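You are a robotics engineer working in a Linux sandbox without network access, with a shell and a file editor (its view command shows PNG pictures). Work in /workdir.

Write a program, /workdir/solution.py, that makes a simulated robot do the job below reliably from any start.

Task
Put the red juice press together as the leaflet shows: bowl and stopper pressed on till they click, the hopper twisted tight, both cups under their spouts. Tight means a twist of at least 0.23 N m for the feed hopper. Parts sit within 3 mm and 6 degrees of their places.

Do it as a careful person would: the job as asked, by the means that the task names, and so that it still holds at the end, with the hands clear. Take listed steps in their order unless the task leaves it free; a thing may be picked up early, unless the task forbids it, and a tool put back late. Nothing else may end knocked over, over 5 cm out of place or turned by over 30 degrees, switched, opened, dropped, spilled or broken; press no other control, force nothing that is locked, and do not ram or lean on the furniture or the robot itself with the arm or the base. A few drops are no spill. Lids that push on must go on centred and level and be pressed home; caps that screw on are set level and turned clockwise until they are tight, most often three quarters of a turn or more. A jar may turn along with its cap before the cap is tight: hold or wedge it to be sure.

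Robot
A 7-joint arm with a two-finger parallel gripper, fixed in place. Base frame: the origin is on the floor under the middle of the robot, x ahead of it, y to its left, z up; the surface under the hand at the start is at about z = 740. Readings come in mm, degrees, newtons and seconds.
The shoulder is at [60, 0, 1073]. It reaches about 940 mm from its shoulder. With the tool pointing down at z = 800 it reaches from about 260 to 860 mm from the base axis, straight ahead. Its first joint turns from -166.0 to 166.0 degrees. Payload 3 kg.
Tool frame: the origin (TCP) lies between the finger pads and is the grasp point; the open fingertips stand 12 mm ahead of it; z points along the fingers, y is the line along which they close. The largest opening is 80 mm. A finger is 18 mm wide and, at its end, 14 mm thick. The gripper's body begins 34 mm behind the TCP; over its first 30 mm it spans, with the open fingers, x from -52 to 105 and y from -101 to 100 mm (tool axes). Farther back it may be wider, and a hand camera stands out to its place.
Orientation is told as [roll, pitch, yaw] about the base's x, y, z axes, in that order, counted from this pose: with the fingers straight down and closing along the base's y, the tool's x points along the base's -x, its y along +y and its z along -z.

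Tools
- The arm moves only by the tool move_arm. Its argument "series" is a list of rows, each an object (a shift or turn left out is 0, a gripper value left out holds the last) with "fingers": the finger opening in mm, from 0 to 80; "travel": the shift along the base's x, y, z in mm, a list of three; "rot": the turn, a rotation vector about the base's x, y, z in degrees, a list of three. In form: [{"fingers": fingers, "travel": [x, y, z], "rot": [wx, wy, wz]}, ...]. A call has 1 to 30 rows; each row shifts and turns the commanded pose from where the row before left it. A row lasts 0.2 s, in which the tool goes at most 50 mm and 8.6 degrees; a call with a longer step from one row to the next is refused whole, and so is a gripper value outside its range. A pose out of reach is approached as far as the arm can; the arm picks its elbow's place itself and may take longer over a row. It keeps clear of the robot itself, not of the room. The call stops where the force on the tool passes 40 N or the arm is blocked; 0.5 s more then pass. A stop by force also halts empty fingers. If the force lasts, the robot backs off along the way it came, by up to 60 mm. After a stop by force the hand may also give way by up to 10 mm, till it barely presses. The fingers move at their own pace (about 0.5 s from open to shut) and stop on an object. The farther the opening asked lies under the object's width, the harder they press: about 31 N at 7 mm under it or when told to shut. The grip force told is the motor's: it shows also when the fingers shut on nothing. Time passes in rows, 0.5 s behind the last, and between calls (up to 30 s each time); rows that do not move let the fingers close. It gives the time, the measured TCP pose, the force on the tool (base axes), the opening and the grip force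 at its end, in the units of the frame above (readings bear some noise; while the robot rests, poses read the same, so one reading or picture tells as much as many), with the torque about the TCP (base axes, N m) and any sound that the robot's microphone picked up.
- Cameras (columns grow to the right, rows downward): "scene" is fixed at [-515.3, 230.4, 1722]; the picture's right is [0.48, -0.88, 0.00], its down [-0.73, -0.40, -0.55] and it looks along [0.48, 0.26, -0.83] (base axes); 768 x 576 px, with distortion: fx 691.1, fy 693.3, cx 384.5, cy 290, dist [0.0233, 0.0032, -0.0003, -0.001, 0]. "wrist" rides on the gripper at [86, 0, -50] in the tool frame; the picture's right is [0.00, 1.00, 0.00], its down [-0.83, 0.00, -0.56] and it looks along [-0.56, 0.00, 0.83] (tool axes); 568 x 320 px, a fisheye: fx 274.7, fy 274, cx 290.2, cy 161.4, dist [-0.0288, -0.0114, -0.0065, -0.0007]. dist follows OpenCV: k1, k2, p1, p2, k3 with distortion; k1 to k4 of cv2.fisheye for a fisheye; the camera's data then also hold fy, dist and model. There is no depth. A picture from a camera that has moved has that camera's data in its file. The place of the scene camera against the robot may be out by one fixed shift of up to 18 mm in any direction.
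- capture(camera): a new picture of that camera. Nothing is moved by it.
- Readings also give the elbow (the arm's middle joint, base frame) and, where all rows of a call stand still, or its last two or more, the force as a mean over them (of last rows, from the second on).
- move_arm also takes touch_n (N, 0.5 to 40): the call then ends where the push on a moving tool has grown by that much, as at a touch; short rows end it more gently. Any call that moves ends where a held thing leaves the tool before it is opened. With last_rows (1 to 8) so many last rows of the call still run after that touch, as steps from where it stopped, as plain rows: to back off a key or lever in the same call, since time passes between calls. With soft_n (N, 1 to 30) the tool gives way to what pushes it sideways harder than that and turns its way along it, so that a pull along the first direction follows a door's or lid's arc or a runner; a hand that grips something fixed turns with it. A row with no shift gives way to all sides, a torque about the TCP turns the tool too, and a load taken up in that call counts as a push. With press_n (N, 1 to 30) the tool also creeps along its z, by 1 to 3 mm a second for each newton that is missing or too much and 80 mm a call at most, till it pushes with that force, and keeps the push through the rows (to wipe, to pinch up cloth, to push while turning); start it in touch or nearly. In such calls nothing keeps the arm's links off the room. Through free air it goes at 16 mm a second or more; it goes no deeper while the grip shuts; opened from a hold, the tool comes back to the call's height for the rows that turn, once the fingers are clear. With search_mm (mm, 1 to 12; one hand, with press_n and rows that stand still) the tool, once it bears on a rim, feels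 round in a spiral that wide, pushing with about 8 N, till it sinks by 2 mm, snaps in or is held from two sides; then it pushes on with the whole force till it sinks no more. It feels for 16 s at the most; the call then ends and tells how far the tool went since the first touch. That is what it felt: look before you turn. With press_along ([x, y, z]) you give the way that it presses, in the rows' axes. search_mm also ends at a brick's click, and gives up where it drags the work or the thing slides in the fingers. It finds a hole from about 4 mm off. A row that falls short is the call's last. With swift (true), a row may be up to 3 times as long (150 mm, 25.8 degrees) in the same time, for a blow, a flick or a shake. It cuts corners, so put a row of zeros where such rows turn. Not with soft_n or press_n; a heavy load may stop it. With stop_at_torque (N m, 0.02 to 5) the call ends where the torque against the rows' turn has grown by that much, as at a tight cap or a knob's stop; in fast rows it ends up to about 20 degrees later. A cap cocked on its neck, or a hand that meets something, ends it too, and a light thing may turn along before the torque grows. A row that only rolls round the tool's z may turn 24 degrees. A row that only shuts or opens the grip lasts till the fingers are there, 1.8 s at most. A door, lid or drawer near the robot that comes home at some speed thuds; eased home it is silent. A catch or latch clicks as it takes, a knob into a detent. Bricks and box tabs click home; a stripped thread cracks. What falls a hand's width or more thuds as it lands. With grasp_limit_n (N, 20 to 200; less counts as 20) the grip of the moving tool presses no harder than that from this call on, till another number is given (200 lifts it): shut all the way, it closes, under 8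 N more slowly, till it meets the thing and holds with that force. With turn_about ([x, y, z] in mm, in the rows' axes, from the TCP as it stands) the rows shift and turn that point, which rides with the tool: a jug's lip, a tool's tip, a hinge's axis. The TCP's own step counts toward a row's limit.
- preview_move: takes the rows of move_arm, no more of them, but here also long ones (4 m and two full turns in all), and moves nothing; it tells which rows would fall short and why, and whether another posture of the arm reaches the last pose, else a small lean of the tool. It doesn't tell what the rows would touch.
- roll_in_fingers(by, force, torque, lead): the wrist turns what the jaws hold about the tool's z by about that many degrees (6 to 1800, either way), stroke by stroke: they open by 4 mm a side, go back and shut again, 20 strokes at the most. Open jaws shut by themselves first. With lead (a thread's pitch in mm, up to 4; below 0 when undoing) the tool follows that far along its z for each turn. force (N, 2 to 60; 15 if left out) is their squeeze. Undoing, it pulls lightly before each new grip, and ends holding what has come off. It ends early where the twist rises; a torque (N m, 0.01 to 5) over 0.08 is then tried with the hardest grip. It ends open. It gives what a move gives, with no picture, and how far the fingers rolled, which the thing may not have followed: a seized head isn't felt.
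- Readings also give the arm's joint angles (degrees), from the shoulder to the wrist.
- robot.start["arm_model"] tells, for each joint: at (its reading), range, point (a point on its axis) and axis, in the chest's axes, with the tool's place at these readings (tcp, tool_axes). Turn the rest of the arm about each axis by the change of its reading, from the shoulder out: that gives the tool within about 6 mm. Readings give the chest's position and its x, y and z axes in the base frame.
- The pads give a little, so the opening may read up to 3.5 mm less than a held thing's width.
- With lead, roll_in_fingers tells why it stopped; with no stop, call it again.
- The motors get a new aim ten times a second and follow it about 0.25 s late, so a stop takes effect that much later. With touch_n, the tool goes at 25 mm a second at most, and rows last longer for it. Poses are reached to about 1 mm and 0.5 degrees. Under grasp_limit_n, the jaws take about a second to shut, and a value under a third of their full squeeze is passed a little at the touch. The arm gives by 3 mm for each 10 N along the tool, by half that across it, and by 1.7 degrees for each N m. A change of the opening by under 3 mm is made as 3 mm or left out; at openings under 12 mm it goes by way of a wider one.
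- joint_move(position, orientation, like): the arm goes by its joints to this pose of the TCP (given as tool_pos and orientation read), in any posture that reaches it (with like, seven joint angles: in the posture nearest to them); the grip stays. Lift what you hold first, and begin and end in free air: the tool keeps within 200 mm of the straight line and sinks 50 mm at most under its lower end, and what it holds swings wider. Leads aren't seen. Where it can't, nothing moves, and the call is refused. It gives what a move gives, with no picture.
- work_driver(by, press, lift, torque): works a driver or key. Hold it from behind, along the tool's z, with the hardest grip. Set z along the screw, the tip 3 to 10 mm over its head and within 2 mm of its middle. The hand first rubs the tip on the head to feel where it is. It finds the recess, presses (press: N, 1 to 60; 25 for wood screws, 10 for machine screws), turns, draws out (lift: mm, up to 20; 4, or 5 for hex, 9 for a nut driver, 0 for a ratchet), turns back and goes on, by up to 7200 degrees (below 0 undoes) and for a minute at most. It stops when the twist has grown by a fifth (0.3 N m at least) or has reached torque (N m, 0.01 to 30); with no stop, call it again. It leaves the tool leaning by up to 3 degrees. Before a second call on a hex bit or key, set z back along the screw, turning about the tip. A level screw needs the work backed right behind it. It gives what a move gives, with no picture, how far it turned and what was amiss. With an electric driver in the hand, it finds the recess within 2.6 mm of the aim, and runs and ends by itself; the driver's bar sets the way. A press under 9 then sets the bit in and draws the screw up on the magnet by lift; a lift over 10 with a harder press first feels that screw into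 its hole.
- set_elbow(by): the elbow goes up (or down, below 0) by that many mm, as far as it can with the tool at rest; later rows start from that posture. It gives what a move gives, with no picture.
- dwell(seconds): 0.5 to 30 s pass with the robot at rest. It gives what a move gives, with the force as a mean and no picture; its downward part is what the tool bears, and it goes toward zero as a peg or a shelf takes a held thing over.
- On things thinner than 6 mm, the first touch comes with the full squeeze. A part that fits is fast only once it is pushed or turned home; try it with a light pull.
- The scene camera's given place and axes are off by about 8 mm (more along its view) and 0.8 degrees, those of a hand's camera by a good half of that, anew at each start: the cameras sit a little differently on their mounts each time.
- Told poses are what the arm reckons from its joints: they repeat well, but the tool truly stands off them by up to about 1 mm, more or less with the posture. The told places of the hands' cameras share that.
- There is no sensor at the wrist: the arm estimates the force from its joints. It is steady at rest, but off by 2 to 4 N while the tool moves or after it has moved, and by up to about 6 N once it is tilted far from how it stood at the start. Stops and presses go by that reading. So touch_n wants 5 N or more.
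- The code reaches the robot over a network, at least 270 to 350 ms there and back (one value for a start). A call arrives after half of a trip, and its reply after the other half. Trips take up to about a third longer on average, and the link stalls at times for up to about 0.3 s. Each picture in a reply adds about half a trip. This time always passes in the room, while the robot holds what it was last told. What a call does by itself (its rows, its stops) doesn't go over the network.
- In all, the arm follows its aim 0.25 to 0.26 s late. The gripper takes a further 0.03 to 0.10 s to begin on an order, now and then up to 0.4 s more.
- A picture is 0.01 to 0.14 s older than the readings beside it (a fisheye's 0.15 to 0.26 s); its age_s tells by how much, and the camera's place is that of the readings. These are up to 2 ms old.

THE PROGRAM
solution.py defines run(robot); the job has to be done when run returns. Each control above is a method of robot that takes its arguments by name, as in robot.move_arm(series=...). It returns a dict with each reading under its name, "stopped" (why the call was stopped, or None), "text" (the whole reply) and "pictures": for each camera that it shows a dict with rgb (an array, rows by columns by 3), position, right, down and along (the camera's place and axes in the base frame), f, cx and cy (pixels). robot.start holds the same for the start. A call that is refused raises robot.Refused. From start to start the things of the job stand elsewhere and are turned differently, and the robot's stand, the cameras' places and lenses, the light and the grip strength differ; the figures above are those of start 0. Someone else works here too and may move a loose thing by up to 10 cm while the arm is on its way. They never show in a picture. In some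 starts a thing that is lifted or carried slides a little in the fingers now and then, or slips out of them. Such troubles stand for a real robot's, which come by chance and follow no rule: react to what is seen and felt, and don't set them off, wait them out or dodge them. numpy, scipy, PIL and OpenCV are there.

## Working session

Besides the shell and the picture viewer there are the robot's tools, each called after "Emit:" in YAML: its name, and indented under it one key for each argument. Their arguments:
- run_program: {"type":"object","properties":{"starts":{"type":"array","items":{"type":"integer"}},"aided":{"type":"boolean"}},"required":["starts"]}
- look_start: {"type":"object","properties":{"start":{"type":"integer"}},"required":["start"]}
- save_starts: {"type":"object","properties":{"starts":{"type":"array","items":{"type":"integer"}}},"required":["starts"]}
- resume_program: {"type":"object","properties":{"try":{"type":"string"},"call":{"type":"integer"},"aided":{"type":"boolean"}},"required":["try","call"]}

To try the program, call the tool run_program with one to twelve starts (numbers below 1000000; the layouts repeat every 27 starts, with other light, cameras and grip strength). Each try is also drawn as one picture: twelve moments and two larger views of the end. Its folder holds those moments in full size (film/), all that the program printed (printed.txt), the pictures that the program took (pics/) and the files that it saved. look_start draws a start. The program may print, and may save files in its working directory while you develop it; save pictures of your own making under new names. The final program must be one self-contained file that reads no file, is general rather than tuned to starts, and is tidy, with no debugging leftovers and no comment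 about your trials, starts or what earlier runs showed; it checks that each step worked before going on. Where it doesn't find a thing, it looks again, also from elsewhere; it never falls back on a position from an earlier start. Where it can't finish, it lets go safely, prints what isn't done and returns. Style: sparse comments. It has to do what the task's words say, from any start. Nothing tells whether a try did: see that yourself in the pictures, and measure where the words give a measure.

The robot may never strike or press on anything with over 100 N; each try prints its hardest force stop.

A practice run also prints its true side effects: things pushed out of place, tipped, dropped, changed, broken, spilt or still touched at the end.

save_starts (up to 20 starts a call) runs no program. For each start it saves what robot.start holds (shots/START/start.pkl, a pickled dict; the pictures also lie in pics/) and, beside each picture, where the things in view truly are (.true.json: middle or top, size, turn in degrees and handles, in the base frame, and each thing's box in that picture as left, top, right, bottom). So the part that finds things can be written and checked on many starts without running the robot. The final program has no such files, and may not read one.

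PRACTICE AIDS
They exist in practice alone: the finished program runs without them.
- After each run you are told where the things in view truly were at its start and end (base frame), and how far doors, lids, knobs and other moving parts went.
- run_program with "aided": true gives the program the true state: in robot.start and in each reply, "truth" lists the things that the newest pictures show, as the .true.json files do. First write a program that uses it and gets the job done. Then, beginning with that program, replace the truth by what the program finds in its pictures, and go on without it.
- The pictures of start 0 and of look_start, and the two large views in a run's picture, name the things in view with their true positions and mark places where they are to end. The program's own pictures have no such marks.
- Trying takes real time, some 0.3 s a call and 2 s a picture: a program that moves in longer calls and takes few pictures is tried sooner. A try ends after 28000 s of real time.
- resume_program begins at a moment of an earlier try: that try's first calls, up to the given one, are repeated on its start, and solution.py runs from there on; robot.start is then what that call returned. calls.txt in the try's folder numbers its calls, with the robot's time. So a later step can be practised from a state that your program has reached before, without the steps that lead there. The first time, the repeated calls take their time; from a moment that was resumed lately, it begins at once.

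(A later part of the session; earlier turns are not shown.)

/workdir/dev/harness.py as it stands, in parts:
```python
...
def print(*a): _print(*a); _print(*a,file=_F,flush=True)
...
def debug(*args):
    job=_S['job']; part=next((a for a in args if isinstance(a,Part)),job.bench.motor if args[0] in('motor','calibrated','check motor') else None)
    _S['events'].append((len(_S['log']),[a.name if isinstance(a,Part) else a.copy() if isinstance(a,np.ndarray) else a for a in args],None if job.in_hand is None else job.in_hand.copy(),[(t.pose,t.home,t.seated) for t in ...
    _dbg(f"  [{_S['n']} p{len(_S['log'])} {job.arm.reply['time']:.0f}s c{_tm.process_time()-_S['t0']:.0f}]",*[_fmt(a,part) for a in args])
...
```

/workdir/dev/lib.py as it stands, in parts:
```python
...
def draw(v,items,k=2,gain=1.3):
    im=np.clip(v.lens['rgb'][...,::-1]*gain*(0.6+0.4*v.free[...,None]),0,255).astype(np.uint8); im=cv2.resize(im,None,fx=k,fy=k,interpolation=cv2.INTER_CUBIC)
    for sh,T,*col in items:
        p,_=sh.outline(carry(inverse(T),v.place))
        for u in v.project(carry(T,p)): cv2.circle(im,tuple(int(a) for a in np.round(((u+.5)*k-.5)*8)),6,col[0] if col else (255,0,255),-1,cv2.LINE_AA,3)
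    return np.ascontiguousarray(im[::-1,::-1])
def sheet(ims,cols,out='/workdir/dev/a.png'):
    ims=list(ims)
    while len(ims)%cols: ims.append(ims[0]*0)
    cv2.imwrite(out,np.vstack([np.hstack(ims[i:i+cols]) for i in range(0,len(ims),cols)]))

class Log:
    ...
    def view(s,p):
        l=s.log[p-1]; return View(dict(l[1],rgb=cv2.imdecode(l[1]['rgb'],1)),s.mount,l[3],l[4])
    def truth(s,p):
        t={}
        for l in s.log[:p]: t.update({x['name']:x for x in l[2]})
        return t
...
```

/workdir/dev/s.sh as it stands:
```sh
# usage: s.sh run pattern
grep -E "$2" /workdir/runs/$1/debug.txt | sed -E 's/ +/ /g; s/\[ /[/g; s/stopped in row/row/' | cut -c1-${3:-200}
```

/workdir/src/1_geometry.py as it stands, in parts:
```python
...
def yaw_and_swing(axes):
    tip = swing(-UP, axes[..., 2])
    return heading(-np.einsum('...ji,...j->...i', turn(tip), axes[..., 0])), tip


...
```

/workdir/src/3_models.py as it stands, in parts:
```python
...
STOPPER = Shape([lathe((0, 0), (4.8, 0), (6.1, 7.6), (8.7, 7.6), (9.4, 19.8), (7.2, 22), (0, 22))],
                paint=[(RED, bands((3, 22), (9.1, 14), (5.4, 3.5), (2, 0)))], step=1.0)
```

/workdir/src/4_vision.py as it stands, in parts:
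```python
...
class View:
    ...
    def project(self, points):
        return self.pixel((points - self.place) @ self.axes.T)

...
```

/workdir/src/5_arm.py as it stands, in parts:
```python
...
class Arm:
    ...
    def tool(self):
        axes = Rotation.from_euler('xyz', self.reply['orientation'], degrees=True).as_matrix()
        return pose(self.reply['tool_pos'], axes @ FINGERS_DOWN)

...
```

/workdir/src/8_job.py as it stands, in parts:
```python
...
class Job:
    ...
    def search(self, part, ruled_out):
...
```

```bash
cd /workdir; awk '/verify pulp/{f=1} f' runs/026_start5/debug.txt | sed -E 's/ +/ /g; s/\[ /[/g; s/stopped in row/row/' | cut -c1-170 | grep -v "lowered" | head -32;  awk '/verify pulp/{f=1} f' runs/026_start5/debug.txt | grep lowered | awk '{printf "%s ",$6}'; grep -h POSTURE runs/026*/debug.txt | head
```

```text
 [121 p33 183s c23] verify pulp cup <[549.4 109.4 750.6] [-0. 0.1 -87. ] err[0.5 -0.7 -1.4] tilt 0/0> 0.69 [0.25 -0.15 -0.6 ] 0.06 0.26
 POSTURE [68.2 35.1 -39.7 107.4 45.8 40.7 -63.2] room 50 123
 POSTURE [77.1 48.4 -52.2 90.8 42. 62.2 8.8] room 50 126
 POSTURE [91.7 55.2 -61.2 96.8 43.3 52. 43.7] room 50 129
 [130 p36 193s c27] locate bowl <[645. 415.1 747.6] [-0. -0. 107.6] err[1.4 -1.5 -0.4] tilt 0/0 yaw -0.4> 0.16
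 [130 p36 193s c28] plan True 71 0.00 5.00 <[644.5 415. 824.6] [17.6 1.5 -4.8]> <[628.1 181.7 914.2] [-177.1 -0.3 5. ]>
 POSTURE [91.6 55.1 -61.1 96.8 43.3 52. 43.4] room 50 131
 POSTURE [72.3 52. -46.4 89.4 43.3 52.4 -5.1] room 50 133
 [134 p37 201s c28] aim [-0.4 -0.2 -0.11] [-0.11 0.16 0.1 ]
 [134 p37 201s c28] before grasp bowl <[642. 415.5 747.5] [-0. -0. 107.6] err[41.5 -47.1 -0.5] tilt 0/0 yaw -0.4> 0.04 0.01 [-2.92 0.4 -0.07]
bowl: it has moved
 POSTURE [91. 54.9 -60.6 96.3 42.5 52.3 44.5] room 50 136
 POSTURE [76.7 47.9 -51.3 90.8 41.2 61.6 8.7] room 50 139
 POSTURE [67.9 34.8 -39.2 107.6 45.9 40.2 -64. ] room 50 142
 [143 p40 210s c32] locate bowl <[601.7 461.8 747.5] [-0. -0. 107.3] err[1.2 -0.9 -0.5] tilt 0/0 yaw -0.7> 0.11
 POSTURE [80.8 45.5 -49.1 92.6 38.6 60.2 10. ] room 50 151
 [152 p43 227s c35] locate bowl <[601.8 461.6 747.3] [-0. -0. 107.6] err[1.2 -1.1 -0.7] tilt 0/0 yaw -0.4> 0.22
 [152 p43 227s c36] plan True 71 0.00 5.00 <[601.4 461.2 824.3] [47.6 3.7 -3.4]> <[628. 181.9 914.2] [-147.1 -2.7 4.2]>
 POSTURE [80.8 45.5 -49. 92.7 38.6 60.2 9.7] room 50 153
 POSTURE [72.8 47.7 -39.7 91.3 38.4 49.8 -28.9] room 50 155
 [156 p44 234s c36] aim [-0.5 0.16 -0.1 ] [-0.23 0.65 0.26]
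 [156 p44 234s c36] before grasp bowl <[601.2 461.9 747.2] [-0. -0. 107.6] err[0.7 -0.8 -0.8] tilt 0/0 yaw -0.4> 0.46 0.10 [-0.58 0.31 -0.08]
 [156 p44 234s c36] grasp bowl <[601.6 461.7 747.2] [-0. -0. 107.5] err[1.1 -1. -0.8] tilt 0/0 yaw -0.5>
 POSTURE [72.5 48.4 -39.3 91.2 38.8 49.3 -28.5] room 50 157
 POSTURE [71.3 52.8 -37.9 89.4 41.6 47.2 -29.8] room 50 158
 POSTURE [71.1 52.7 -37.7 89.5 41.8 47.2 -30. ] room 50 159
 POSTURE [71.1 52.7 -37.7 89.5 41.8 47.2 -30. ] room 50 160
 [160 p44 245s c36] gripped 70.20 [-2.1 -1.4 -2.6]
 POSTURE [71.1 52.7 -37.7 89.4 41.8 47.2 -30. ] room 50 161
 POSTURE [72.6 47.6 -39.7 91.5 38.8 49.8 -28.7] room 50 162
bowl: the grasp did not take
 POSTURE [80.9 45.6 -49.1 92.7 38.6 59.9 10.3] room 50 164
3.37 3.17 4.47 3.57 3.57 3.07 3.27 4.07 4.67 6.47 4.07 3.87 6.27 4.47 3.46 3.46 4.16 3.56 3.56 3.46 3.46 4.26 4.56 6.76 4.86 6.46 6.56 4.46 3.79 3.49 3.89 2.99 3.69 3.09 3.09 3.79 4.59 6.19 4.59 3.59 6.49 4.39     POSTURE [ 19.1  -5.6  51.4 137.1 -13.5  44.2  88. ] room 50 3
    POSTURE [ 21.3  -4.5  50.2 128.5   3.9  54.4 -39.4] room 50 21
    POSTURE [ 22.5 -14.6  43.9 145.4  32.2  39.  -66.5] room 50 24
    POSTURE [  23.4   28.1   41.8   99.7   -5.6   63.2 -103.8] room 50 27
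    POSTURE [  19.    44.2   41.1   83.7  -26.4   77.2 -165.1] room 50 30
    POSTURE [   7.8   31.8   36.8  102.2   -8.2   60.4 -122.7] room 50 33
    POSTURE [ 46.1   6.5  38.  138.5  16.2  38.4  73.8] room 50 45
    POSTURE [ 41.8   1.8  43.2 144.6  -2.2  34.2 -30.4] room 50 48
    POSTURE [  32.8   14.8   52.1  133.5  -18.8   38.7 -138.7] room 50 51
    POSTURE [  32.8   14.7   52.   133.5  -18.7   38.7 -138.5] room 50 53
```

```bash
cd /workdir; cat > dev/t12.py <<'E'
exec(open('/workdir/dev/lib.py').read())
L=Log(sys.argv[1])
ims=[]
for p in map(int,sys.argv[2:]):
    v=L.view(p); t=L.truth(p)['spout stopper']; print(p,t['centre'],t['tilt'],t['yaw'],t['foot_top_z'],v.tool[:3,3],yaw_and_swing(v.tool[:3,:3]))
    e=[e for e in L.events if e[0]==p and e[1][0] in('inspect','as seen')][0]
    items=[(STOPPER,e[1][2],(0,255,0))]
    b=draw(v,items,5,1.8)
    c=(np.array([568,320])-v.project(np.array(t['centre'])))*5
    x,y=int(np.clip(c[0],200,2600)),int(np.clip(c[1],250,1250))
    ims+= [b[y-250:y+350,x-200:x+200]]
sheet(ims,len(ims))
E
python dev/t12.py 026_start1 102 103 104 108
```

```text
102 [363.0, 592.0, 752.0] 0 -51.0 [740.0, 763.0] [362.84 592.02 760.87] (np.float64(-15.299006616021888), array([ -3.89, -14.38,   0.  ]))
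103 [513.0, 450.0, 899.0] 1 161.0 [888.0, 910.0] [514.71 450.28 910.99] (np.float64(-164.58907578128165), array([-3.8 , 14.61,  0.  ]))
104 [511.0, 449.0, 900.0] 13 160.0 [886.0, 913.0] [514.79 450.1  911.17] (np.float64(-164.57451359063538), array([-6.71, 23.5 ,  0.  ]))
108 [511.0, 450.0, 899.0] 14 160.0 [885.0, 913.0] [514.69 451.47 910.37] (np.float64(-164.5852662366611), array([-7.02, 25.06,  0.  ]))
```

View /workdir/dev/a.png

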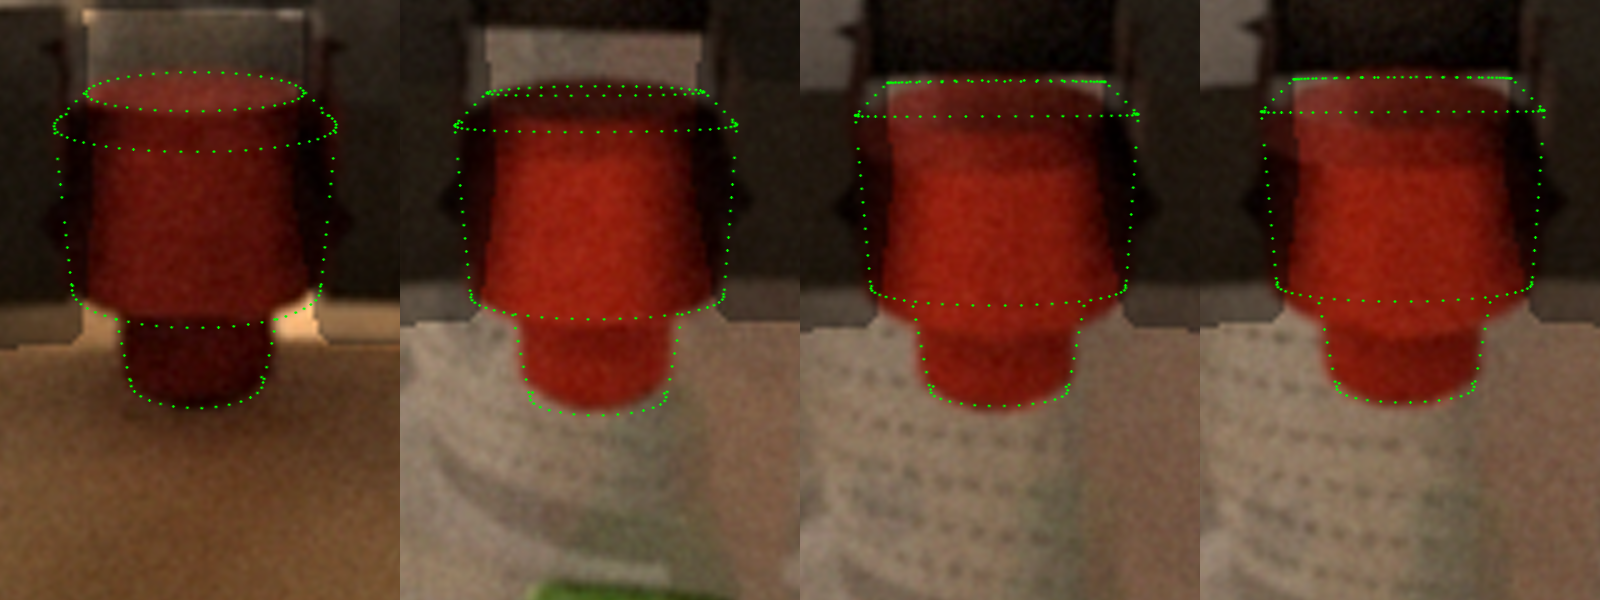

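```bash
cd /workdir; for f in runs/02[46]_*/debug.txt runs/019*/debug.txt; do grep -v POSTURE $f | sed -E 's/ +/ /g; s/\[ /[/g' | awk -v f=${f:5:11} '/plan True 7[13] 0.00/{split($0,a,"<"); pl=$7" "$9" "a[2]} /grasp bowl/&&!/before/{split($0,a,"<"); g=a[2]} /gripped (6[6-9]|7)/{print f,pl,substr(g,1,40),$6}'; done; awk '/verify pulp/{f=1} f' runs/026_start5/debug.txt | grep -v POSTURE | sed -E 's/ +/ /g; s/\[ /[/g; s/stopped in row/row/' | cut -c1-170 | sed -n '15,26p'; grep -hE "lowered|pressed|inserted bowl" runs/02[46]_start{1,3,4,28,33,36}/debug.txt 2>/dev/null | grep -B2 "inserted bowl" | sed -E 's/ +/ /g' | cut -c1-120 | awk '{printf "%s %s | ", $5,$6} /inserted/{print ""}'
```

```text
024_start26 71 5.00 [293.9 718.2 824.9] [49.2 3.8 -3.3]>  [294.1 718.5 748. ] [0. -0. 34.3] err[0. 71.20
024_start26 71 10.00 [294.1 717.2 824.9] [79.2 9.8 -1.9]>  [294.3 718.2 748. ] [0. -0. 34.2] err[0. 76.20
024_start26 71 10.00 [294.1 717.2 824.9] [79.2 9.8 -1.9]>  [294.3 718.2 748. ] [0. -0. 34.2] err[0. 66.70
024_start28 71 0.00 [201.6 653.6 824.9] [61.4 0. 0. ]>  [201.6 653.6 748. ] [0. -0. 61.4] err[-1 75.60
024_start33 71 5.00 [190.6 790.9 824.9] [-92.1 5. -0.2]>  [190.6 791.6 747.8] [-0. -0. 102.7] err[ 76.00
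024_start33 71 5.00 [190.6 790.9 824.9] [-92.1 5. -0.2]>  [190.6 791.6 747.8] [-0. -0. 102.7] err[ 66.40
024_start36 71 20.00 [184.1 846.2 825.5] [83.2 19.9 -2.4]>  [184.3 848.1 748.8] [0. 0. -66.7] err[0. 75.90
024_start36 71 20.00 [184.1 846.2 825.5] [83.2 19.9 -2.4]>  [184.3 848.1 748.8] [0. 0. -66.7] err[0. 66.60
026_start1/ 71 5.00 [193.8 733.8 824.7] [91.5 5. 0.1]>  [193.6 734.4 747.9] [0. 0. 61.4] err[-0. 76.10
026_start1/ 71 5.00 [193.8 733.8 824.7] [91.5 5. 0.1]>  [193.6 734.4 747.9] [0. 0. 61.4] err[-0. 66.10
026_start3/ 71 5.00 [156.6 796.8 826.2] [107.6 4.8 1.5]>  [156.4 797.4 749.3] [0. -0. 62.5] err[-0 76.20
026_start3/ 71 5.00 [156.6 796.8 826.2] [107.6 4.8 1.5]>  [156.4 797.4 749.3] [0. -0. 62.5] err[-0 66.30
026_start4/ 71 5.00 [784.3 -207.1 826. ] [-17.3 -1.5 -4.8]>  [785. -207.3 749.2] [0. 0. 72.7] err[-0. 75.60
026_start5/ 71 5.00 [601.4 461.2 824.3] [47.6 3.7 -3.4]>  [601.6 461.7 747.2] [-0. -0. 107.5] err[ 70.20
026_start5/ 71 5.00 [600.8 461.6 824.1] [-12.4 -1.1 -4.9]>  [601.4 461.6 747.3] [-0. -0. 107.6] err[ 76.30
019_start26 71 5.00 [294. 718. 825.1] [49.1 3.8 -3.3]>  [294.2 718.4 748.3] [0. -0. 34.1] err[0. 75.80
019_start26 71 5.00 [294. 718. 825.1] [49.1 3.8 -3.3]>  [294.2 718.4 748.3] [0. -0. 34.1] err[0. 66.70
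019_start28 71 5.00 [192.1 733.3 825.5] [91.5 5. 0.1]>  [192. 734.1 748.5] [0. -0. 61.4] err[-2. 76.10
019_start28 71 5.00 [192.1 733.3 825.5] [91.5 5. 0.1]>  [192. 734.1 748.5] [0. -0. 61.4] err[-2. 66.00
019_start33 71 5.00 [190.5 790.7 825.1] [-92.1 5. -0.2]>  [190.7 791.8 747.8] [-0. -0. 102.6] err[ 75.80
019_start33 71 5.00 [190.5 790.7 825.1] [-92.1 5. -0.2]>  [190.7 791.8 747.8] [-0. -0. 102.6] err[ 66.20
019_start36 71 20.00 [183.7 845.9 824.9] [83.5 19.9 -2.3]>  [184.1 847.9 748.4] [0. 0. -66.5] err[0. 76.20
019_start36 71 20.00 [183.7 845.9 824.9] [83.5 19.9 -2.3]>  [184.1 847.9 748.4] [0. 0. -66.5] err[0. 66.60
 [171 p47 259s c39] locate bowl <[601.3 461.5 747.1] [-0. -0. 107.6] err[0.8 -1.2 -0.9] tilt 0/0 yaw -0.4> 0.22
 [171 p47 259s c40] plan True 71 0.00 5.00 <[600.8 461.6 824.1] [-12.4 -1.1 -4.9]> <[628. 181.4 914.2] [152.9 2.3 4.5]>
 [175 p48 269s c40] aim [0.07 -0.49 0.4 ] [0.13 -0.27 0.35]
 [175 p48 269s c40] before grasp bowl <[601.5 461.8 747.6] [-0. -0. 107.6] err[1. -0.9 -0.4] tilt 0/0 yaw -0.4> 0.46 0.09 [0.24 0.27 0.5 ]
 [175 p48 269s c40] grasp bowl <[601.4 461.6 747.3] [-0. -0. 107.6] err[0.9 -1.1 -0.7] tilt 0/0 yaw -0.4>
 [179 p48 276s c40] gripped 76.30 [-2.5 0.7 4.5]
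 [180 p49 276s c40] as seen bowl <[600.5 462.1 747.8] [-0.2 0. 107.7] err[0.9 -0.5 -0.2] tilt 0/0 yaw -0.3> 0.39 [1.16 0.43 1.15]
 SLIDE bowl 184 [-3. -1.2 -0.4] tilt 0 z 932.0
 [185 p50 285s c40] inspect bowl <[628.1 181. 891.5] [0.3 -0.1 -87. ] err[-0.1 -0.6 0.4] tilt 0/0 yaw 0.0> 0.43 0.43 [-0.08 -0.09 -0.06]
 [185 p50 285s c40] motor <[627. 182.1 739.3] [0. -0. -87.1] err[1. -0.3 -0.7] tilt 0/0 yaw -0.1> 0.71 [-0.57 0.44 0.06]
 [187 p50 291s c40] lowered 3.37 [-1. 1.8 1. ] True
 [188 p50 292s c40] lowered 3.17 [-0.8 1.6 0.4] True
lowered 1.94 | pressed -1.20 | inserted bowl | 
  | lowered 2.37 | pressed -1.40 | inserted bowl | 
  | lowered 1.34 | pressed -1.40 | inserted bowl | 
  | lowered 2.46 | pressed -1.50 | inserted bowl | 
  | lowered 2.43 | pressed -1.60 | inserted bowl | 
  | lowered 2.05 | pressed -1.70 | inserted bowl | 
```

```bash
cd /workdir; sed -n '155,162p;174,180p' runs/026_start5/calls.txt | tr '\n' ';'; echo; sed -n '133,140p' runs/024_start26/calls.txt | tr '\n' ';'; echo; awk '/verify pusher/{f=1} f' runs/026_start3/debug.txt | grep -v POSTURE | sed -E 's/ +/ /g; s/\[ /[/g; s/stopped in row/row/' | cut -c1-150 | tail -9; cat > solution.py <<'E'
def run(robot):
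    print(robot.start['text'][:600])
    for i in range(4):
        r=robot.move_arm(series=[{'fingers':80.0}]); print(r['time'],r['opening'],r['grasp_force'],r['ft_force'],r['stopped'],[ (t['centre'],t['tilt']) for t in r.get('truth',[]) if 'bowl' in t['name']])
E
```

```text
155 234.1 s move_arm;156 234.4 s capture;157 236.1 s move_arm;158 238.5 s move_arm;159 244.3 s move_arm;160 245.4 s move_arm;161 246.8 s move_arm;162 248.2 s move_arm;174 269.1 s move_arm;175 269.5 s capture;176 271.1 s move_arm;177 273.5 s move_arm;178 274.7 s move_arm;179 275.8 s move_arm;180 276.1 s capture;
133 225.0 s move_arm;134 225.3 s capture;135 227.1 s move_arm;136 229.6 s move_arm;137 235.5 s move_arm;138 236.6 s move_arm;139 238.1 s move_arm;140 239.6 s move_arm;
 [432 p101 727s c65] lowered 5.25 [0.5 -0.5 -0.2] True
 [434 p101 730s c65] lowered 6.75 [-0.1 0.8 1.3] True
 [436 p101 733s c65] lowered 0.55 [0. 0.2 2.8] True
 HEARD snap 440
 [440 p101 738s c65] pressed -0.90 [-0.3 -3.5 23.9] True
 [441 p101 740s c65] inserted stopper <[344.7 587. 857.2] [-0.1 0.1 -162. ] err[-0.3 -1. 0.2] tilt 0/0> -0.35
 [453 p104 755s c66] check motor <[423.4 599.9 740.7] [0. 0. -41.7] err[-0.6 -0.2 0.7] tilt 0/0 yaw 0.3> 0.45
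 [453 p104 755s c66] verify stopper <[344.3 586.9 856.2] [-0.2 0.7 -161.7] err[-0.6 -1.2 -0.8] tilt 0/0> 0.45 [0.12 -1.49 -1.51] 0.49 0.24
The juice press is assembled.
```

Emit:
resume_program:
  try: "026_start5"
  call: 158
  aided: true

```text
start 5: the program ran to its end; ended at 248 s after 4 calls; force stops 0; side effects: jc bowl is still touched; picture: runs/027_start5/film.png
truly, at the start (base frame, mm): juicer motor middle [599.0, 181.0, 804.0], turned -87.0 degrees; juice cup middle [455.0, 479.0, 784.0], turned 156.0 degrees; pulp cup middle [377.0, -17.0, 781.0], turned -140.0 degrees; wiper cage middle [513.0, 588.0, 782.0], turned -90.0 degrees; strainer basket middle [528.0, -198.0, 785.0], turned -82.0 degrees; auger middle [558.0, -51.0, 784.0], turned 104.0 degrees; pusher middle [657.0, -35.0, 788.0], turned -82.0 degrees; juicing bowl middle [654.0, 420.0, 789.0], turned 108.0 degrees; feed hopper middle [658.0, -214.0, 785.0], turned 0.0 degrees; spout stopper middle [523.0, 466.0, 759.0], turned -170.0 degrees; white draining board middle [578.0, -126.0, 744.0], turned -82.0 degrees
truly, at the end (base frame, mm): juicer motor middle [599.0, 181.0, 804.0], turned -87.0 degrees; pulp cup middle [549.0, 110.0, 788.0], turned 132.0 degrees; wiper cage middle [513.0, 588.0, 782.0], turned -90.0 degrees; strainer basket middle [528.0, -198.0, 785.0], turned -82.0 degrees; auger middle [558.0, -51.0, 784.0], turned 104.0 degrees; pusher middle [657.0, -35.0, 788.0], turned -82.0 degrees; juicing bowl middle [611.0, 466.0, 789.0], turned 108.0 degrees; feed hopper middle [658.0, -214.0, 785.0], turned 0.0 degrees; spout stopper middle [523.0, 466.0, 759.0], turned -170.0 degrees; teal draining board middle [568.0, 491.0, 744.0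], turned -99.0 degrees; juicer leaflet middle [891.0, 387.0, 873.0], turned -96.0 degrees
time: 238.5
tool_pos: [601.1, 461.1, 824.3]
orientation: [-0.1, -4.9, 47.4]
ft_force: [-2.0, -1.9, 1.5]
torque: [0.29, -0.16, 0.16]
opening: 53.9
grasp_force: 0.1
joint angles: [71.3, 52.8, -37.9, 89.4, 41.6, 47.2, -29.8]
elbow: [201.0, 259.1, 1212.0]
joints allow a turn about the tool's z of: [160.0, -230.0]
chest position: [0.2, -0.0, 1073.0]
chest axes: [[1.0, 0.0, 0.0], [0.0, 1.0, 0.0], [0.0, 0.0, 1.0]]
244.3 70.2 0.1 [-2.1, -1.3, -2.4] None [([611.0, 466.0, 789.0], 0)]
245.3 70.3 0.1 [-1.9, -1.4, -2.7] None [([611.0, 466.0, 789.0], 0)]
246.4 70.3 0.0 [-2.0, -1.3, -2.4] None [([611.0, 466.0, 789.0], 0)]
247.4 70.3 0.0 [-2.0, -1.3, -2.4] None [([611.0, 466.0, 789.0], 0)]
```

```bash
cd /workdir; cat > solution.py <<'E'
def run(robot):
    r=robot.move_arm(series=[{'fingers':80.0}]); print(r['text'][:500])
    for rows in ([{'fingers':79.0}],[{'fingers':80.0},{},{}],[{'fingers':60.0}],[{'fingers':80.0}]):
        r=robot.move_arm(series=rows); print(r['time'],r['opening'],r['grasp_force'],r['ft_force'],r['stopped'])
E
```

```text
(no output)
```

Emit:
resume_program:
  try: "026_start5"
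  call: 158

```text
start 5: the program ran to its end; ended at 264 s after 5 calls; force stops 0; side effects: jc bowl is still touched; picture: runs/028_start5/film.png
truly, at the start (base frame, mm): juicer motor middle [599.0, 181.0, 804.0], turned -87.0 degrees; juice cup middle [455.0, 479.0, 784.0], turned 156.0 degrees; pulp cup middle [377.0, -17.0, 781.0], turned -140.0 degrees; wiper cage middle [513.0, 588.0, 782.0], turned -90.0 degrees; strainer basket middle [528.0, -198.0, 785.0], turned -82.0 degrees; auger middle [558.0, -51.0, 784.0], turned 104.0 degrees; pusher middle [657.0, -35.0, 788.0], turned -82.0 degrees; juicing bowl middle [654.0, 420.0, 789.0], turned 108.0 degrees; feed hopper middle [658.0, -214.0, 785.0], turned 0.0 degrees; spout stopper middle [523.0, 466.0, 759.0], turned -170.0 degrees; white draining board middle [578.0, -126.0, 744.0], turned -82.0 degrees
truly, at the end (base frame, mm): juicer motor middle [599.0, 181.0, 804.0], turned -87.0 degrees; pulp cup middle [549.0, 110.0, 788.0], turned 132.0 degrees; wiper cage middle [513.0, 588.0, 782.0], turned -90.0 degrees; strainer basket middle [528.0, -198.0, 785.0], turned -82.0 degrees; auger middle [558.0, -51.0, 784.0], turned 104.0 degrees; pusher middle [657.0, -35.0, 788.0], turned -82.0 degrees; juicing bowl middle [611.0, 466.0, 789.0], turned 108.0 degrees; feed hopper middle [658.0, -214.0, 785.0], turned 0.0 degrees; spout stopper middle [523.0, 466.0, 759.0], turned -170.0 degrees; teal draining board middle [568.0, 491.0, 744.0], turned -99.0 degrees; juicer leaflet middle [891.0, 387.0, 873.0], turned -96.0 degrees
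time: 244.3
tool_pos: [601.0, 461.3, 824.1]
orientation: [0.2, -5.0, 47.4]
ft_force: [-2.1, -1.3, -2.4]
mean force: [-1.98, -1.23, -2.3]
torque: [0.12, -0.19, -0.02]
opening: 70.2
grasp_force: 0.1
joint angles: [71.1, 52.7, -37.7, 89.5, 41.8, 47.2, -30.0]
elbow: [202.0, 258.9, 1213.0]
joints allow a turn about the tool's z of: [160.0, -230.0]
chest position: [0.2, -0.0, 1073.0]
chest axes: [[1.0, 0.0, 0.0], [0.0, 1.0, 0.0], [0.0, 0.0, 1.0]]
250.2 70.3 0.1 [-2.5, -1.3, -0.7] None
256.4 70.5 0.0 [-2.4, -1.3, -0.7] None
257.6 60.4 0.1 [-2.0, -1.3, -0.4] None
263.5 70.8 0.1 [-2.5, -0.9, -0.2] None
```

```bash
cd /workdir; cat > solution.py <<'E'
import numpy as np
def run(robot):
    y=np.array([-.74,.67,0])
    def R(tag,rows):
        r=robot.move_arm(series=rows); print(tag,r['time'],r['tool_pos'],r['opening'],r['grasp_force'],r['ft_force'],r['stopped'],[t['centre'] for t in r.get('truth',[]) if 'bowl' in t['name']])
    for d in (1.5,-3):
        R('shift',[{'travel':(y*d).tolist(),'fingers':54.0},{}]); R('open',[{'fingers':80.0}])
    R('back',[{'travel':(y*1.5).tolist(),'fingers':54.0},{}])
    R('moving',[{'fingers':80.0,'travel':[0,0,.3]},{'travel':[0,0,-.3]},{},{}])
    R('back',[{'fingers':54.0},{}])
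    for f in (64.,68.,72.,76.,80.): R('step',[{'fingers':f}])
E
```

```text
(no output)
```

Emit:
resume_program:
  try: "026_start5"
  call: 158
  aided: true

```text
start 5: the program ran to its end; ended at 278 s after 12 calls; force stops 0; side effects: jc bowl is still touched; picture: runs/029_start5/film.png
truly, at the start (base frame, mm): juicer motor middle [599.0, 181.0, 804.0], turned -87.0 degrees; juice cup middle [455.0, 479.0, 784.0], turned 156.0 degrees; pulp cup middle [377.0, -17.0, 781.0], turned -140.0 degrees; wiper cage middle [513.0, 588.0, 782.0], turned -90.0 degrees; strainer basket middle [528.0, -198.0, 785.0], turned -82.0 degrees; auger middle [558.0, -51.0, 784.0], turned 104.0 degrees; pusher middle [657.0, -35.0, 788.0], turned -82.0 degrees; juicing bowl middle [654.0, 420.0, 789.0], turned 108.0 degrees; feed hopper middle [658.0, -214.0, 785.0], turned 0.0 degrees; spout stopper middle [523.0, 466.0, 759.0], turned -170.0 degrees; white draining board middle [578.0, -126.0, 744.0], turned -82.0 degrees
truly, at the end (base frame, mm): juicer motor middle [599.0, 181.0, 804.0], turned -87.0 degrees; pulp cup middle [549.0, 110.0, 788.0], turned 132.0 degrees; wiper cage middle [513.0, 588.0, 782.0], turned -90.0 degrees; strainer basket middle [528.0, -198.0, 785.0], turned -82.0 degrees; auger middle [558.0, -51.0, 784.0], turned 104.0 degrees; pusher middle [657.0, -35.0, 788.0], turned -82.0 degrees; juicing bowl middle [611.0, 465.0, 789.0], turned 108.0 degrees; feed hopper middle [658.0, -214.0, 785.0], turned 0.0 degrees; spout stopper middle [523.0, 466.0, 759.0], turned -170.0 degrees; teal draining board middle [568.0, 491.0, 744.0], turned -99.0 degrees; juicer leaflet middle [891.0, 387.0, 873.0], turned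 -96.0 degrees
shift 239.7 [600.1, 462.0, 824.2] 53.9 0.0 [-1.2, -1.0, 0.5] None [[611.0, 466.0, 789.0]]
open 245.6 [600.4, 461.7, 824.2] 70.5 0.1 [-0.5, 0.3, 0.9] None [[611.0, 466.0, 789.0]]
shift 247.3 [602.5, 460.1, 824.1] 53.5 0.2 [0.9, 0.0, 0.2] None [[611.0, 466.0, 789.0]]
open 253.1 [602.4, 460.2, 824.1] 70.3 0.0 [0.0, 0.5, 0.5] None [[612.0, 465.0, 790.0]]
back 254.8 [602.1, 460.9, 824.2] 53.9 0.0 [0.5, 0.7, 0.1] None [[611.0, 465.0, 789.0]]
moving 261.3 [602.0, 460.9, 824.3] 71.2 0.0 [-0.1, 1.2, 0.3] None [[612.0, 465.0, 789.0]]
back 262.9 [602.0, 460.9, 824.1] 54.3 0.1 [0.9, -0.5, -0.2] None [[612.0, 465.0, 789.0]]
step 264.1 [601.9, 460.9, 824.0] 64.3 0.1 [0.9, -0.6, -0.2] None [[612.0, 465.0, 789.0]]
step 265.6 [601.9, 460.9, 824.0] 68.2 0.0 [0.9, -0.6, -0.1] None [[612.0, 465.0, 789.0]]
step 266.6 [601.6, 461.2, 824.2] 71.1 0.1 [1.2, 0.4, 0.4] None [[611.0, 465.0, 789.0]]
step 272.4 [601.6, 461.2, 824.2] 71.2 0.0 [1.2, 0.3, 0.4] None [[611.0, 465.0, 789.0]]
step 278.2 [601.6, 461.2, 824.2] 71.5 0.0 [1.5, 0.4, 0.7] None [[611.0, 465.0, 789.0]]
```

```bash
cd /workdir; cat > solution.py <<'E'
import numpy as np
def run(robot):
    def R(tag,rows):
        r=robot.move_arm(series=rows)
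        if tag: print(tag,r['time'],r['tool_pos'][2],r['opening'],r['grasp_force'],r['ft_force'])
    for d in (1,1,1,-3):
        R('',[{'fingers':54.0},{}]);R('',[{'travel':[0,0,d]},{}]); R('up',[{'fingers':80.0}])
    for d in range(5):
        R('',[{'fingers':54.0},{}]);R('',[{'rot':[0,0,-7.5]},{}]); R('turn',[{'fingers':80.0}])
E
```

```text
(no output)
```

Emit:
resume_program:
  try: "026_start5"
  call: 158

```text
start 5: the program ran to its end; ended at 306 s after 27 calls; force stops 0; side effects: jc bowl is still touched; picture: runs/030_start5/film.png
truly, at the start (base frame, mm): juicer motor middle [599.0, 181.0, 804.0], turned -87.0 degrees; juice cup middle [455.0, 479.0, 784.0], turned 156.0 degrees; pulp cup middle [377.0, -17.0, 781.0], turned -140.0 degrees; wiper cage middle [513.0, 588.0, 782.0], turned -90.0 degrees; strainer basket middle [528.0, -198.0, 785.0], turned -82.0 degrees; auger middle [558.0, -51.0, 784.0], turned 104.0 degrees; pusher middle [657.0, -35.0, 788.0], turned -82.0 degrees; juicing bowl middle [654.0, 420.0, 789.0], turned 108.0 degrees; feed hopper middle [658.0, -214.0, 785.0], turned 0.0 degrees; spout stopper middle [523.0, 466.0, 759.0], turned -170.0 degrees; white draining board middle [578.0, -126.0, 744.0], turned -82.0 degrees
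truly, at the end (base frame, mm): juicer motor middle [599.0, 181.0, 804.0], turned -87.0 degrees; juice cup middle [541.0, 246.0, 788.0], turned 175.0 degrees; pulp cup middle [549.0, 110.0, 788.0], turned 132.0 degrees; wiper cage middle [513.0, 588.0, 782.0], turned -90.0 degrees; strainer basket middle [528.0, -198.0, 785.0], turned -82.0 degrees; auger middle [558.0, -51.0, 784.0], turned 104.0 degrees; pusher middle [657.0, -35.0, 788.0], turned -82.0 degrees; juicing bowl middle [610.0, 465.0, 789.0], turned 108.0 degrees; feed hopper middle [658.0, -214.0, 785.0], turned 0.0 degrees; spout stopper middle [523.0, 466.0, 759.0], turned -170.0 degrees; teal draining board middle [568.0, 491.0, 744.0], turned -99.0 degrees; juicer leaflet middle [891.0, 387.0, 873.0], turned -96.0 degrees
up 246.8 825.1 71.5 0.0 [-0.6, -0.4, -0.9]
up 250.8 826.2 76.3 0.0 [0.1, -0.2, 0.8]
up 254.6 827.2 76.3 0.0 [1.3, 0.6, 0.3]
up 263.1 825.0 71.8 0.0 [0.9, -0.3, 1.0]
turn 271.6 824.9 71.2 0.0 [-1.5, -0.5, -1.1]
turn 280.0 824.2 70.5 0.1 [0.6, 0.5, 1.2]
turn 288.7 824.4 71.4 0.0 [-0.6, 0.1, -1.7]
turn 297.4 824.3 70.5 0.1 [0.3, 0.9, 1.4]
turn 306.0 824.6 72.5 0.1 [0.2, 1.5, 1.4]
```

```bash
cd /workdir; cat > dev/heights.py <<'E'
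import sys,re,glob
res={}
for f in sorted(sum([glob.glob(f'/workdir/runs/{a}*/debug.txt') for a in sys.argv[1:]],[])):
    cur=[];part=None
    for l in open(f):
        m=re.search(r'\] inspect (.*?) <',l)
        if m: part=m[1]; cur=[]
        m=re.search(r'\] lowered (\S+)',l)
        if m: cur.append(float(m[1]))
        m=re.search(r'\] inserted (.*?) <.*> (\S+)',l)
        if m: res.setdefault(m[1],[]).append('>'.join(f'{c:.1f}' for c in cur)+(f'({float(m[2]):.1f})' if abs(float(m[2])-cur[-1])>.3 else ''))
for k,v in res.items(): print(k,':',' '.join(v))
E
python dev/heights.py 019 024 026; grep -h "verify" runs/024*/debug.txt runs/026*/debug.txt | sed -E 's/ +/ /g; s/\[ /[/g' | sed -E 's/.*verify (.*) <.*> /\1 /' | sort | awk '{k=$1; printf "%s%s", (k==p? " | ":"\n"), (k==p? substr($0,index($0,"0.")):$0); p=k}' | sed -E 's/(\.[0-9])[0-9]( |\])/\1\2/g' | cut -c1-520
```

```text
juice cup : 1.3 1.4 1.4 0.2 0.6 -0.2 0.3 0.9 -1.1 0.7 -0.0 -0.1
pulp cup : 0.9 0.8 0.5 0.7 1.2 -0.0 0.1 1.0 0.3 -0.2 -0.1 -0.3
bowl : 2.2(0.9) 1.7(0.3) 2.4(1.0) 1.9(0.1) 1.8(0.8) 2.5(1.0) 2.4(0.8) 2.0(0.3) 1.9(0.7) 2.4(1.0) 1.3(-0.1)
wiper cage : 0.8 1.5 1.8 1.5 2.1 4.1 1.2 1.9 1.2 0.8 0.4
strainer : 3.5>0.8 0.4 0.6 0.0 0.6 0.7 0.7 0.2 3.8>3.6>0.4 0.9 -0.2
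auger : 16.2(-2.2) 20.0>20.0>20.1>20.3>20.2>20.1>20.2>20.0>20.0>20.2>20.1>20.1>20.1>5.6(2.9) 1.2 15.9(3.7) -0.0(0.4) 0.8 0.2 -0.2 -0.5(-0.2) 0.3 -1.2
hopper : 2.9 2.8 2.7 2.4 5.8 6.0 5.6 5.0 6.4 5.7 7.6>3.8
pusher : -0.4 2.9>2.7 0.7 -0.5 -0.9 2.7 -0.2 0.4 0.8 -0.2 -0.1
stopper : -10.7 5.5>0.3(-5.4) -11.4(-12.6) -11.9 0.7(-0.1) 5.5>5.2>4.8>6.2>5.7>5.2>6.8>0.6(-0.3) 5.8>0.6(-0.7)

auger 0.2 [-3.0 3.4 0.2] 4.5 0.0 | 0.2 [0.7 -2.9 -0.5] 2.0 0.1 | 0.2 [1.1 -3.7 -0.4] 3.2 0.1 | 0.3 [-2.4 2.2 0.0] 3.0 0.0 | 0.3 [-1.7 3.0 -0.3] 3.3 0.0 | 0.3 [0.8 3.1 0.1] 3.0 0.1 | 0.3 [3.1 -1.5 0.0] 2.5 0.10
bowl 0.3 [-0.5 -0.0 0.2] 0.2 0.2 | 0.3 [-0.0 -0.3 0.2 ] 0.1 0.2 | 0.3 [0.2 0.2 0.6] 0.0 0.1 | 0.4 [-0.0 -0.3 0.0] 0.3 0.2 | 0.4 [-0.2 -0.0 0.2] 0.2 0.2 | 0.4 [0.1 0.1 0.3] 0.1 0.1 | 0.4 [-0.2 -0.1 0.0] 0.1 0.24
hopper 0.6 [-0.0 -0.0 2.8] 0.3 0.3 | 0.6 [0.2 0.3 3.0] 0.0 0.3 | 0.6 [0.2 -0.2 2.7] 0.1 0.3 | 0.6 [0.1 0.2 2.6] 0.2 0.3 | 0.7 [-0.0 0.0 2.7] 0.0 0.3 | 0.7 [0.1 0.2 2.7] 0.0 0.3 | 0.7 [0.1 0.2 2.6] 0.0 0.37
juice cup 0.3 [0.8 0.4 0.0] 0.5 0.1 | 0.4 [-0.3 0.1 -0.5] 0.3 0.1 | 0.4 [0.1 0.9 -0.3] 0.4 0.2 | 0.4 [-0.6 -0.2 -0.5 ] 0.3 0.2 | 0.4 [0.2 1.1 -0.3] 0.6 0.2 | 0.5 [0.2 0.3 0.0] 0.2 0.2 | 0.5 [0.4 0.8 -0.4 ] 0.5 0.2 | 0.5 [0.1 0.2 -0.1] 0.3 0.22
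pulp cup 0.5 [0.6 -0.2 -0.6] 0.2 0.1 | 0.5 [-0.3 0.2 -0.8] 0.1 0.2 | 0.5 [0.4 -0.5 -0.8] 0.3 0.1 | 0.5 [-0.0 -0.4 -0.2] 0.1 0.2 | 0.6 [-0.5 -0.5 -0.3] 0.1 0.2 | 0.6 [-0.0 -0.6 0.0] 0.1 0.2 | 0.6 [-0.2 0.8 -0.5] 0.2 0.2 | 0.6 [0.2 -0.1 -0.6 ] 0.0 0.26
pusher 0.4 [0.5 0.4 0.6] 0.2 0.1 | 0.4 [0.9 -0.8 0.4 ] 0.4 0.1 | 0.4 [-0.9 -0.9 -0.0] 0.3 0.1 | 0.4 [-0.0 0.2 0.6] 0.2 0.1 | 0.4 [-0.2 -0.3 0.5] 0.3 0.0 | 0.4 [0.4 0.2 0.4] 0.4 0.1 | 0.4 [-0.2 0.8 0.6] 0.1 0.10
stopper 0.2 [0.8 -2.1 4.5] 1.1 0.0 | 0.4 [-0.8 -0.2 -0.9] 0.5 0.2 | 0.4 [0.1 -1.4 -1.5] 0.4 0.24
strainer 0.4 [-0.1 -1.4 -0.3] 0.8 0.1 | 0.4 [-0.6 -0.1 -0.5] 0.3 0.2 | 0.4 [-2.0 -0.6 0.0] 0.2 0.1 | 0.4 [0.1 -1.2 0.2] 0.2 0.2 | 0.4 [-0.2 -0.1 -0.4] 0.1 0.2 | 0.4 [-0.4 1.1 -0.3] 0.7 0.2 | 0.4 [0.1 0.7 -0.2] 0.1 0.22
wiper cage 0.4 [-0.5 -0.1 0.2] 0.1 0.2 | 0.4 [0.6 0.3 0.8] 0.0 0.1 | 0.4 [0.5 0.4 0.7] 0.2 0.1 | 0.4 [-0.0 0.1 0.0] 0.0 0.2 | 0.4 [-0.3 0.3 0.4 ] 0.0 0.1 | 0.5 [0.2 1.0 0.8] 0.2 0.1 | 0.5 [-0.5 -0.0 0.5] 0.2 0.18
```

```bash
cd /workdir; ls; ls src dev; wc -l src/*.py dev/harness.py; cat dev/build.sh dev/sub.py dev/s.sh
```

```text
dev
pics
runs
shots
solution.py
src
start0
dev:
__pycache__
a.png
auger.pkl
b.png
ba.py
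build.sh
cal0.npy
collect1.py
colours.py
d_auger.png
d_bowl.png
d_cage.png
d_hopper.png
d_juice.png
d_motor.png
d_pulp.png
d_pusher.png
d_stopper.png
d_strainer.png
dims.py
exp.py
fit_bowl.png
fit_hopper.png
fit_juice.png
fit_pulp.png
fit_strainer.png
fit_wiper.png
geo.py
harness.py
heights.py
insp.pkl
lib.py
logsheet.py
meas.py
mkresume.py
mounts.pkl
mounts_true.pkl
mv.py
refit.py
resume.py
s.sh
shapes0.py
sheet.py
sheet0.png
sheet1.png
sheet2.png
sub.py
survey.py
survey2.py
t1.py
t10.py
t11.py
t12.py
t13.py
t14.py
t15.py
t16.py
t17.py
t18.py
t19.py
t2.py
t3.py
t4.py
t5.py
t6.py
t7.py
t8.py
t9.py
vis.py

src:
1_geometry.py
2_shapes.py
3_models.py
4_vision.py
5_arm.py
6_parts.py
7_bench.py
8_job.py
  105 src/1_geometry.py
  133 src/2_shapes.py
   38 src/3_models.py
  205 src/4_vision.py
  201 src/5_arm.py
   65 src/6_parts.py
  214 src/7_bench.py
  534 src/8_job.py
   61 dev/harness.py
 1556 total
cd /workdir; cat src/*.py dev/harness.py $1 > solution.py; python -m pyflakes solution.py 2>/dev/null; python -c "import ast;ast.parse(open('solution.py').read())"
def sub(p,a,b):
    p='/workdir/src/'+[f for f in __import__('os').listdir('/workdir/src') if f.startswith(str(p))][0]
    s=open(p).read(); assert s.count(a)==1,(p,a,s.count(a)); open(p,'w').write(s.replace(a,b))
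def between_(p,a,b,new):
    p='/workdir/src/'+[f for f in __import__('os').listdir('/workdir/src') if f.startswith(str(p))][0]
    s=open(p).read(); i=s.index(a); j=s.index(b,i) if b else len(s); open(p,'w').write(s[:i]+new+s[j:])
# usage: s.sh run pattern
grep -E "$2" /workdir/runs/$1/debug.txt | sed -E 's/ +/ /g; s/\[ /[/g; s/stopped in row/row/' | cut -c1-${3:-200}
```

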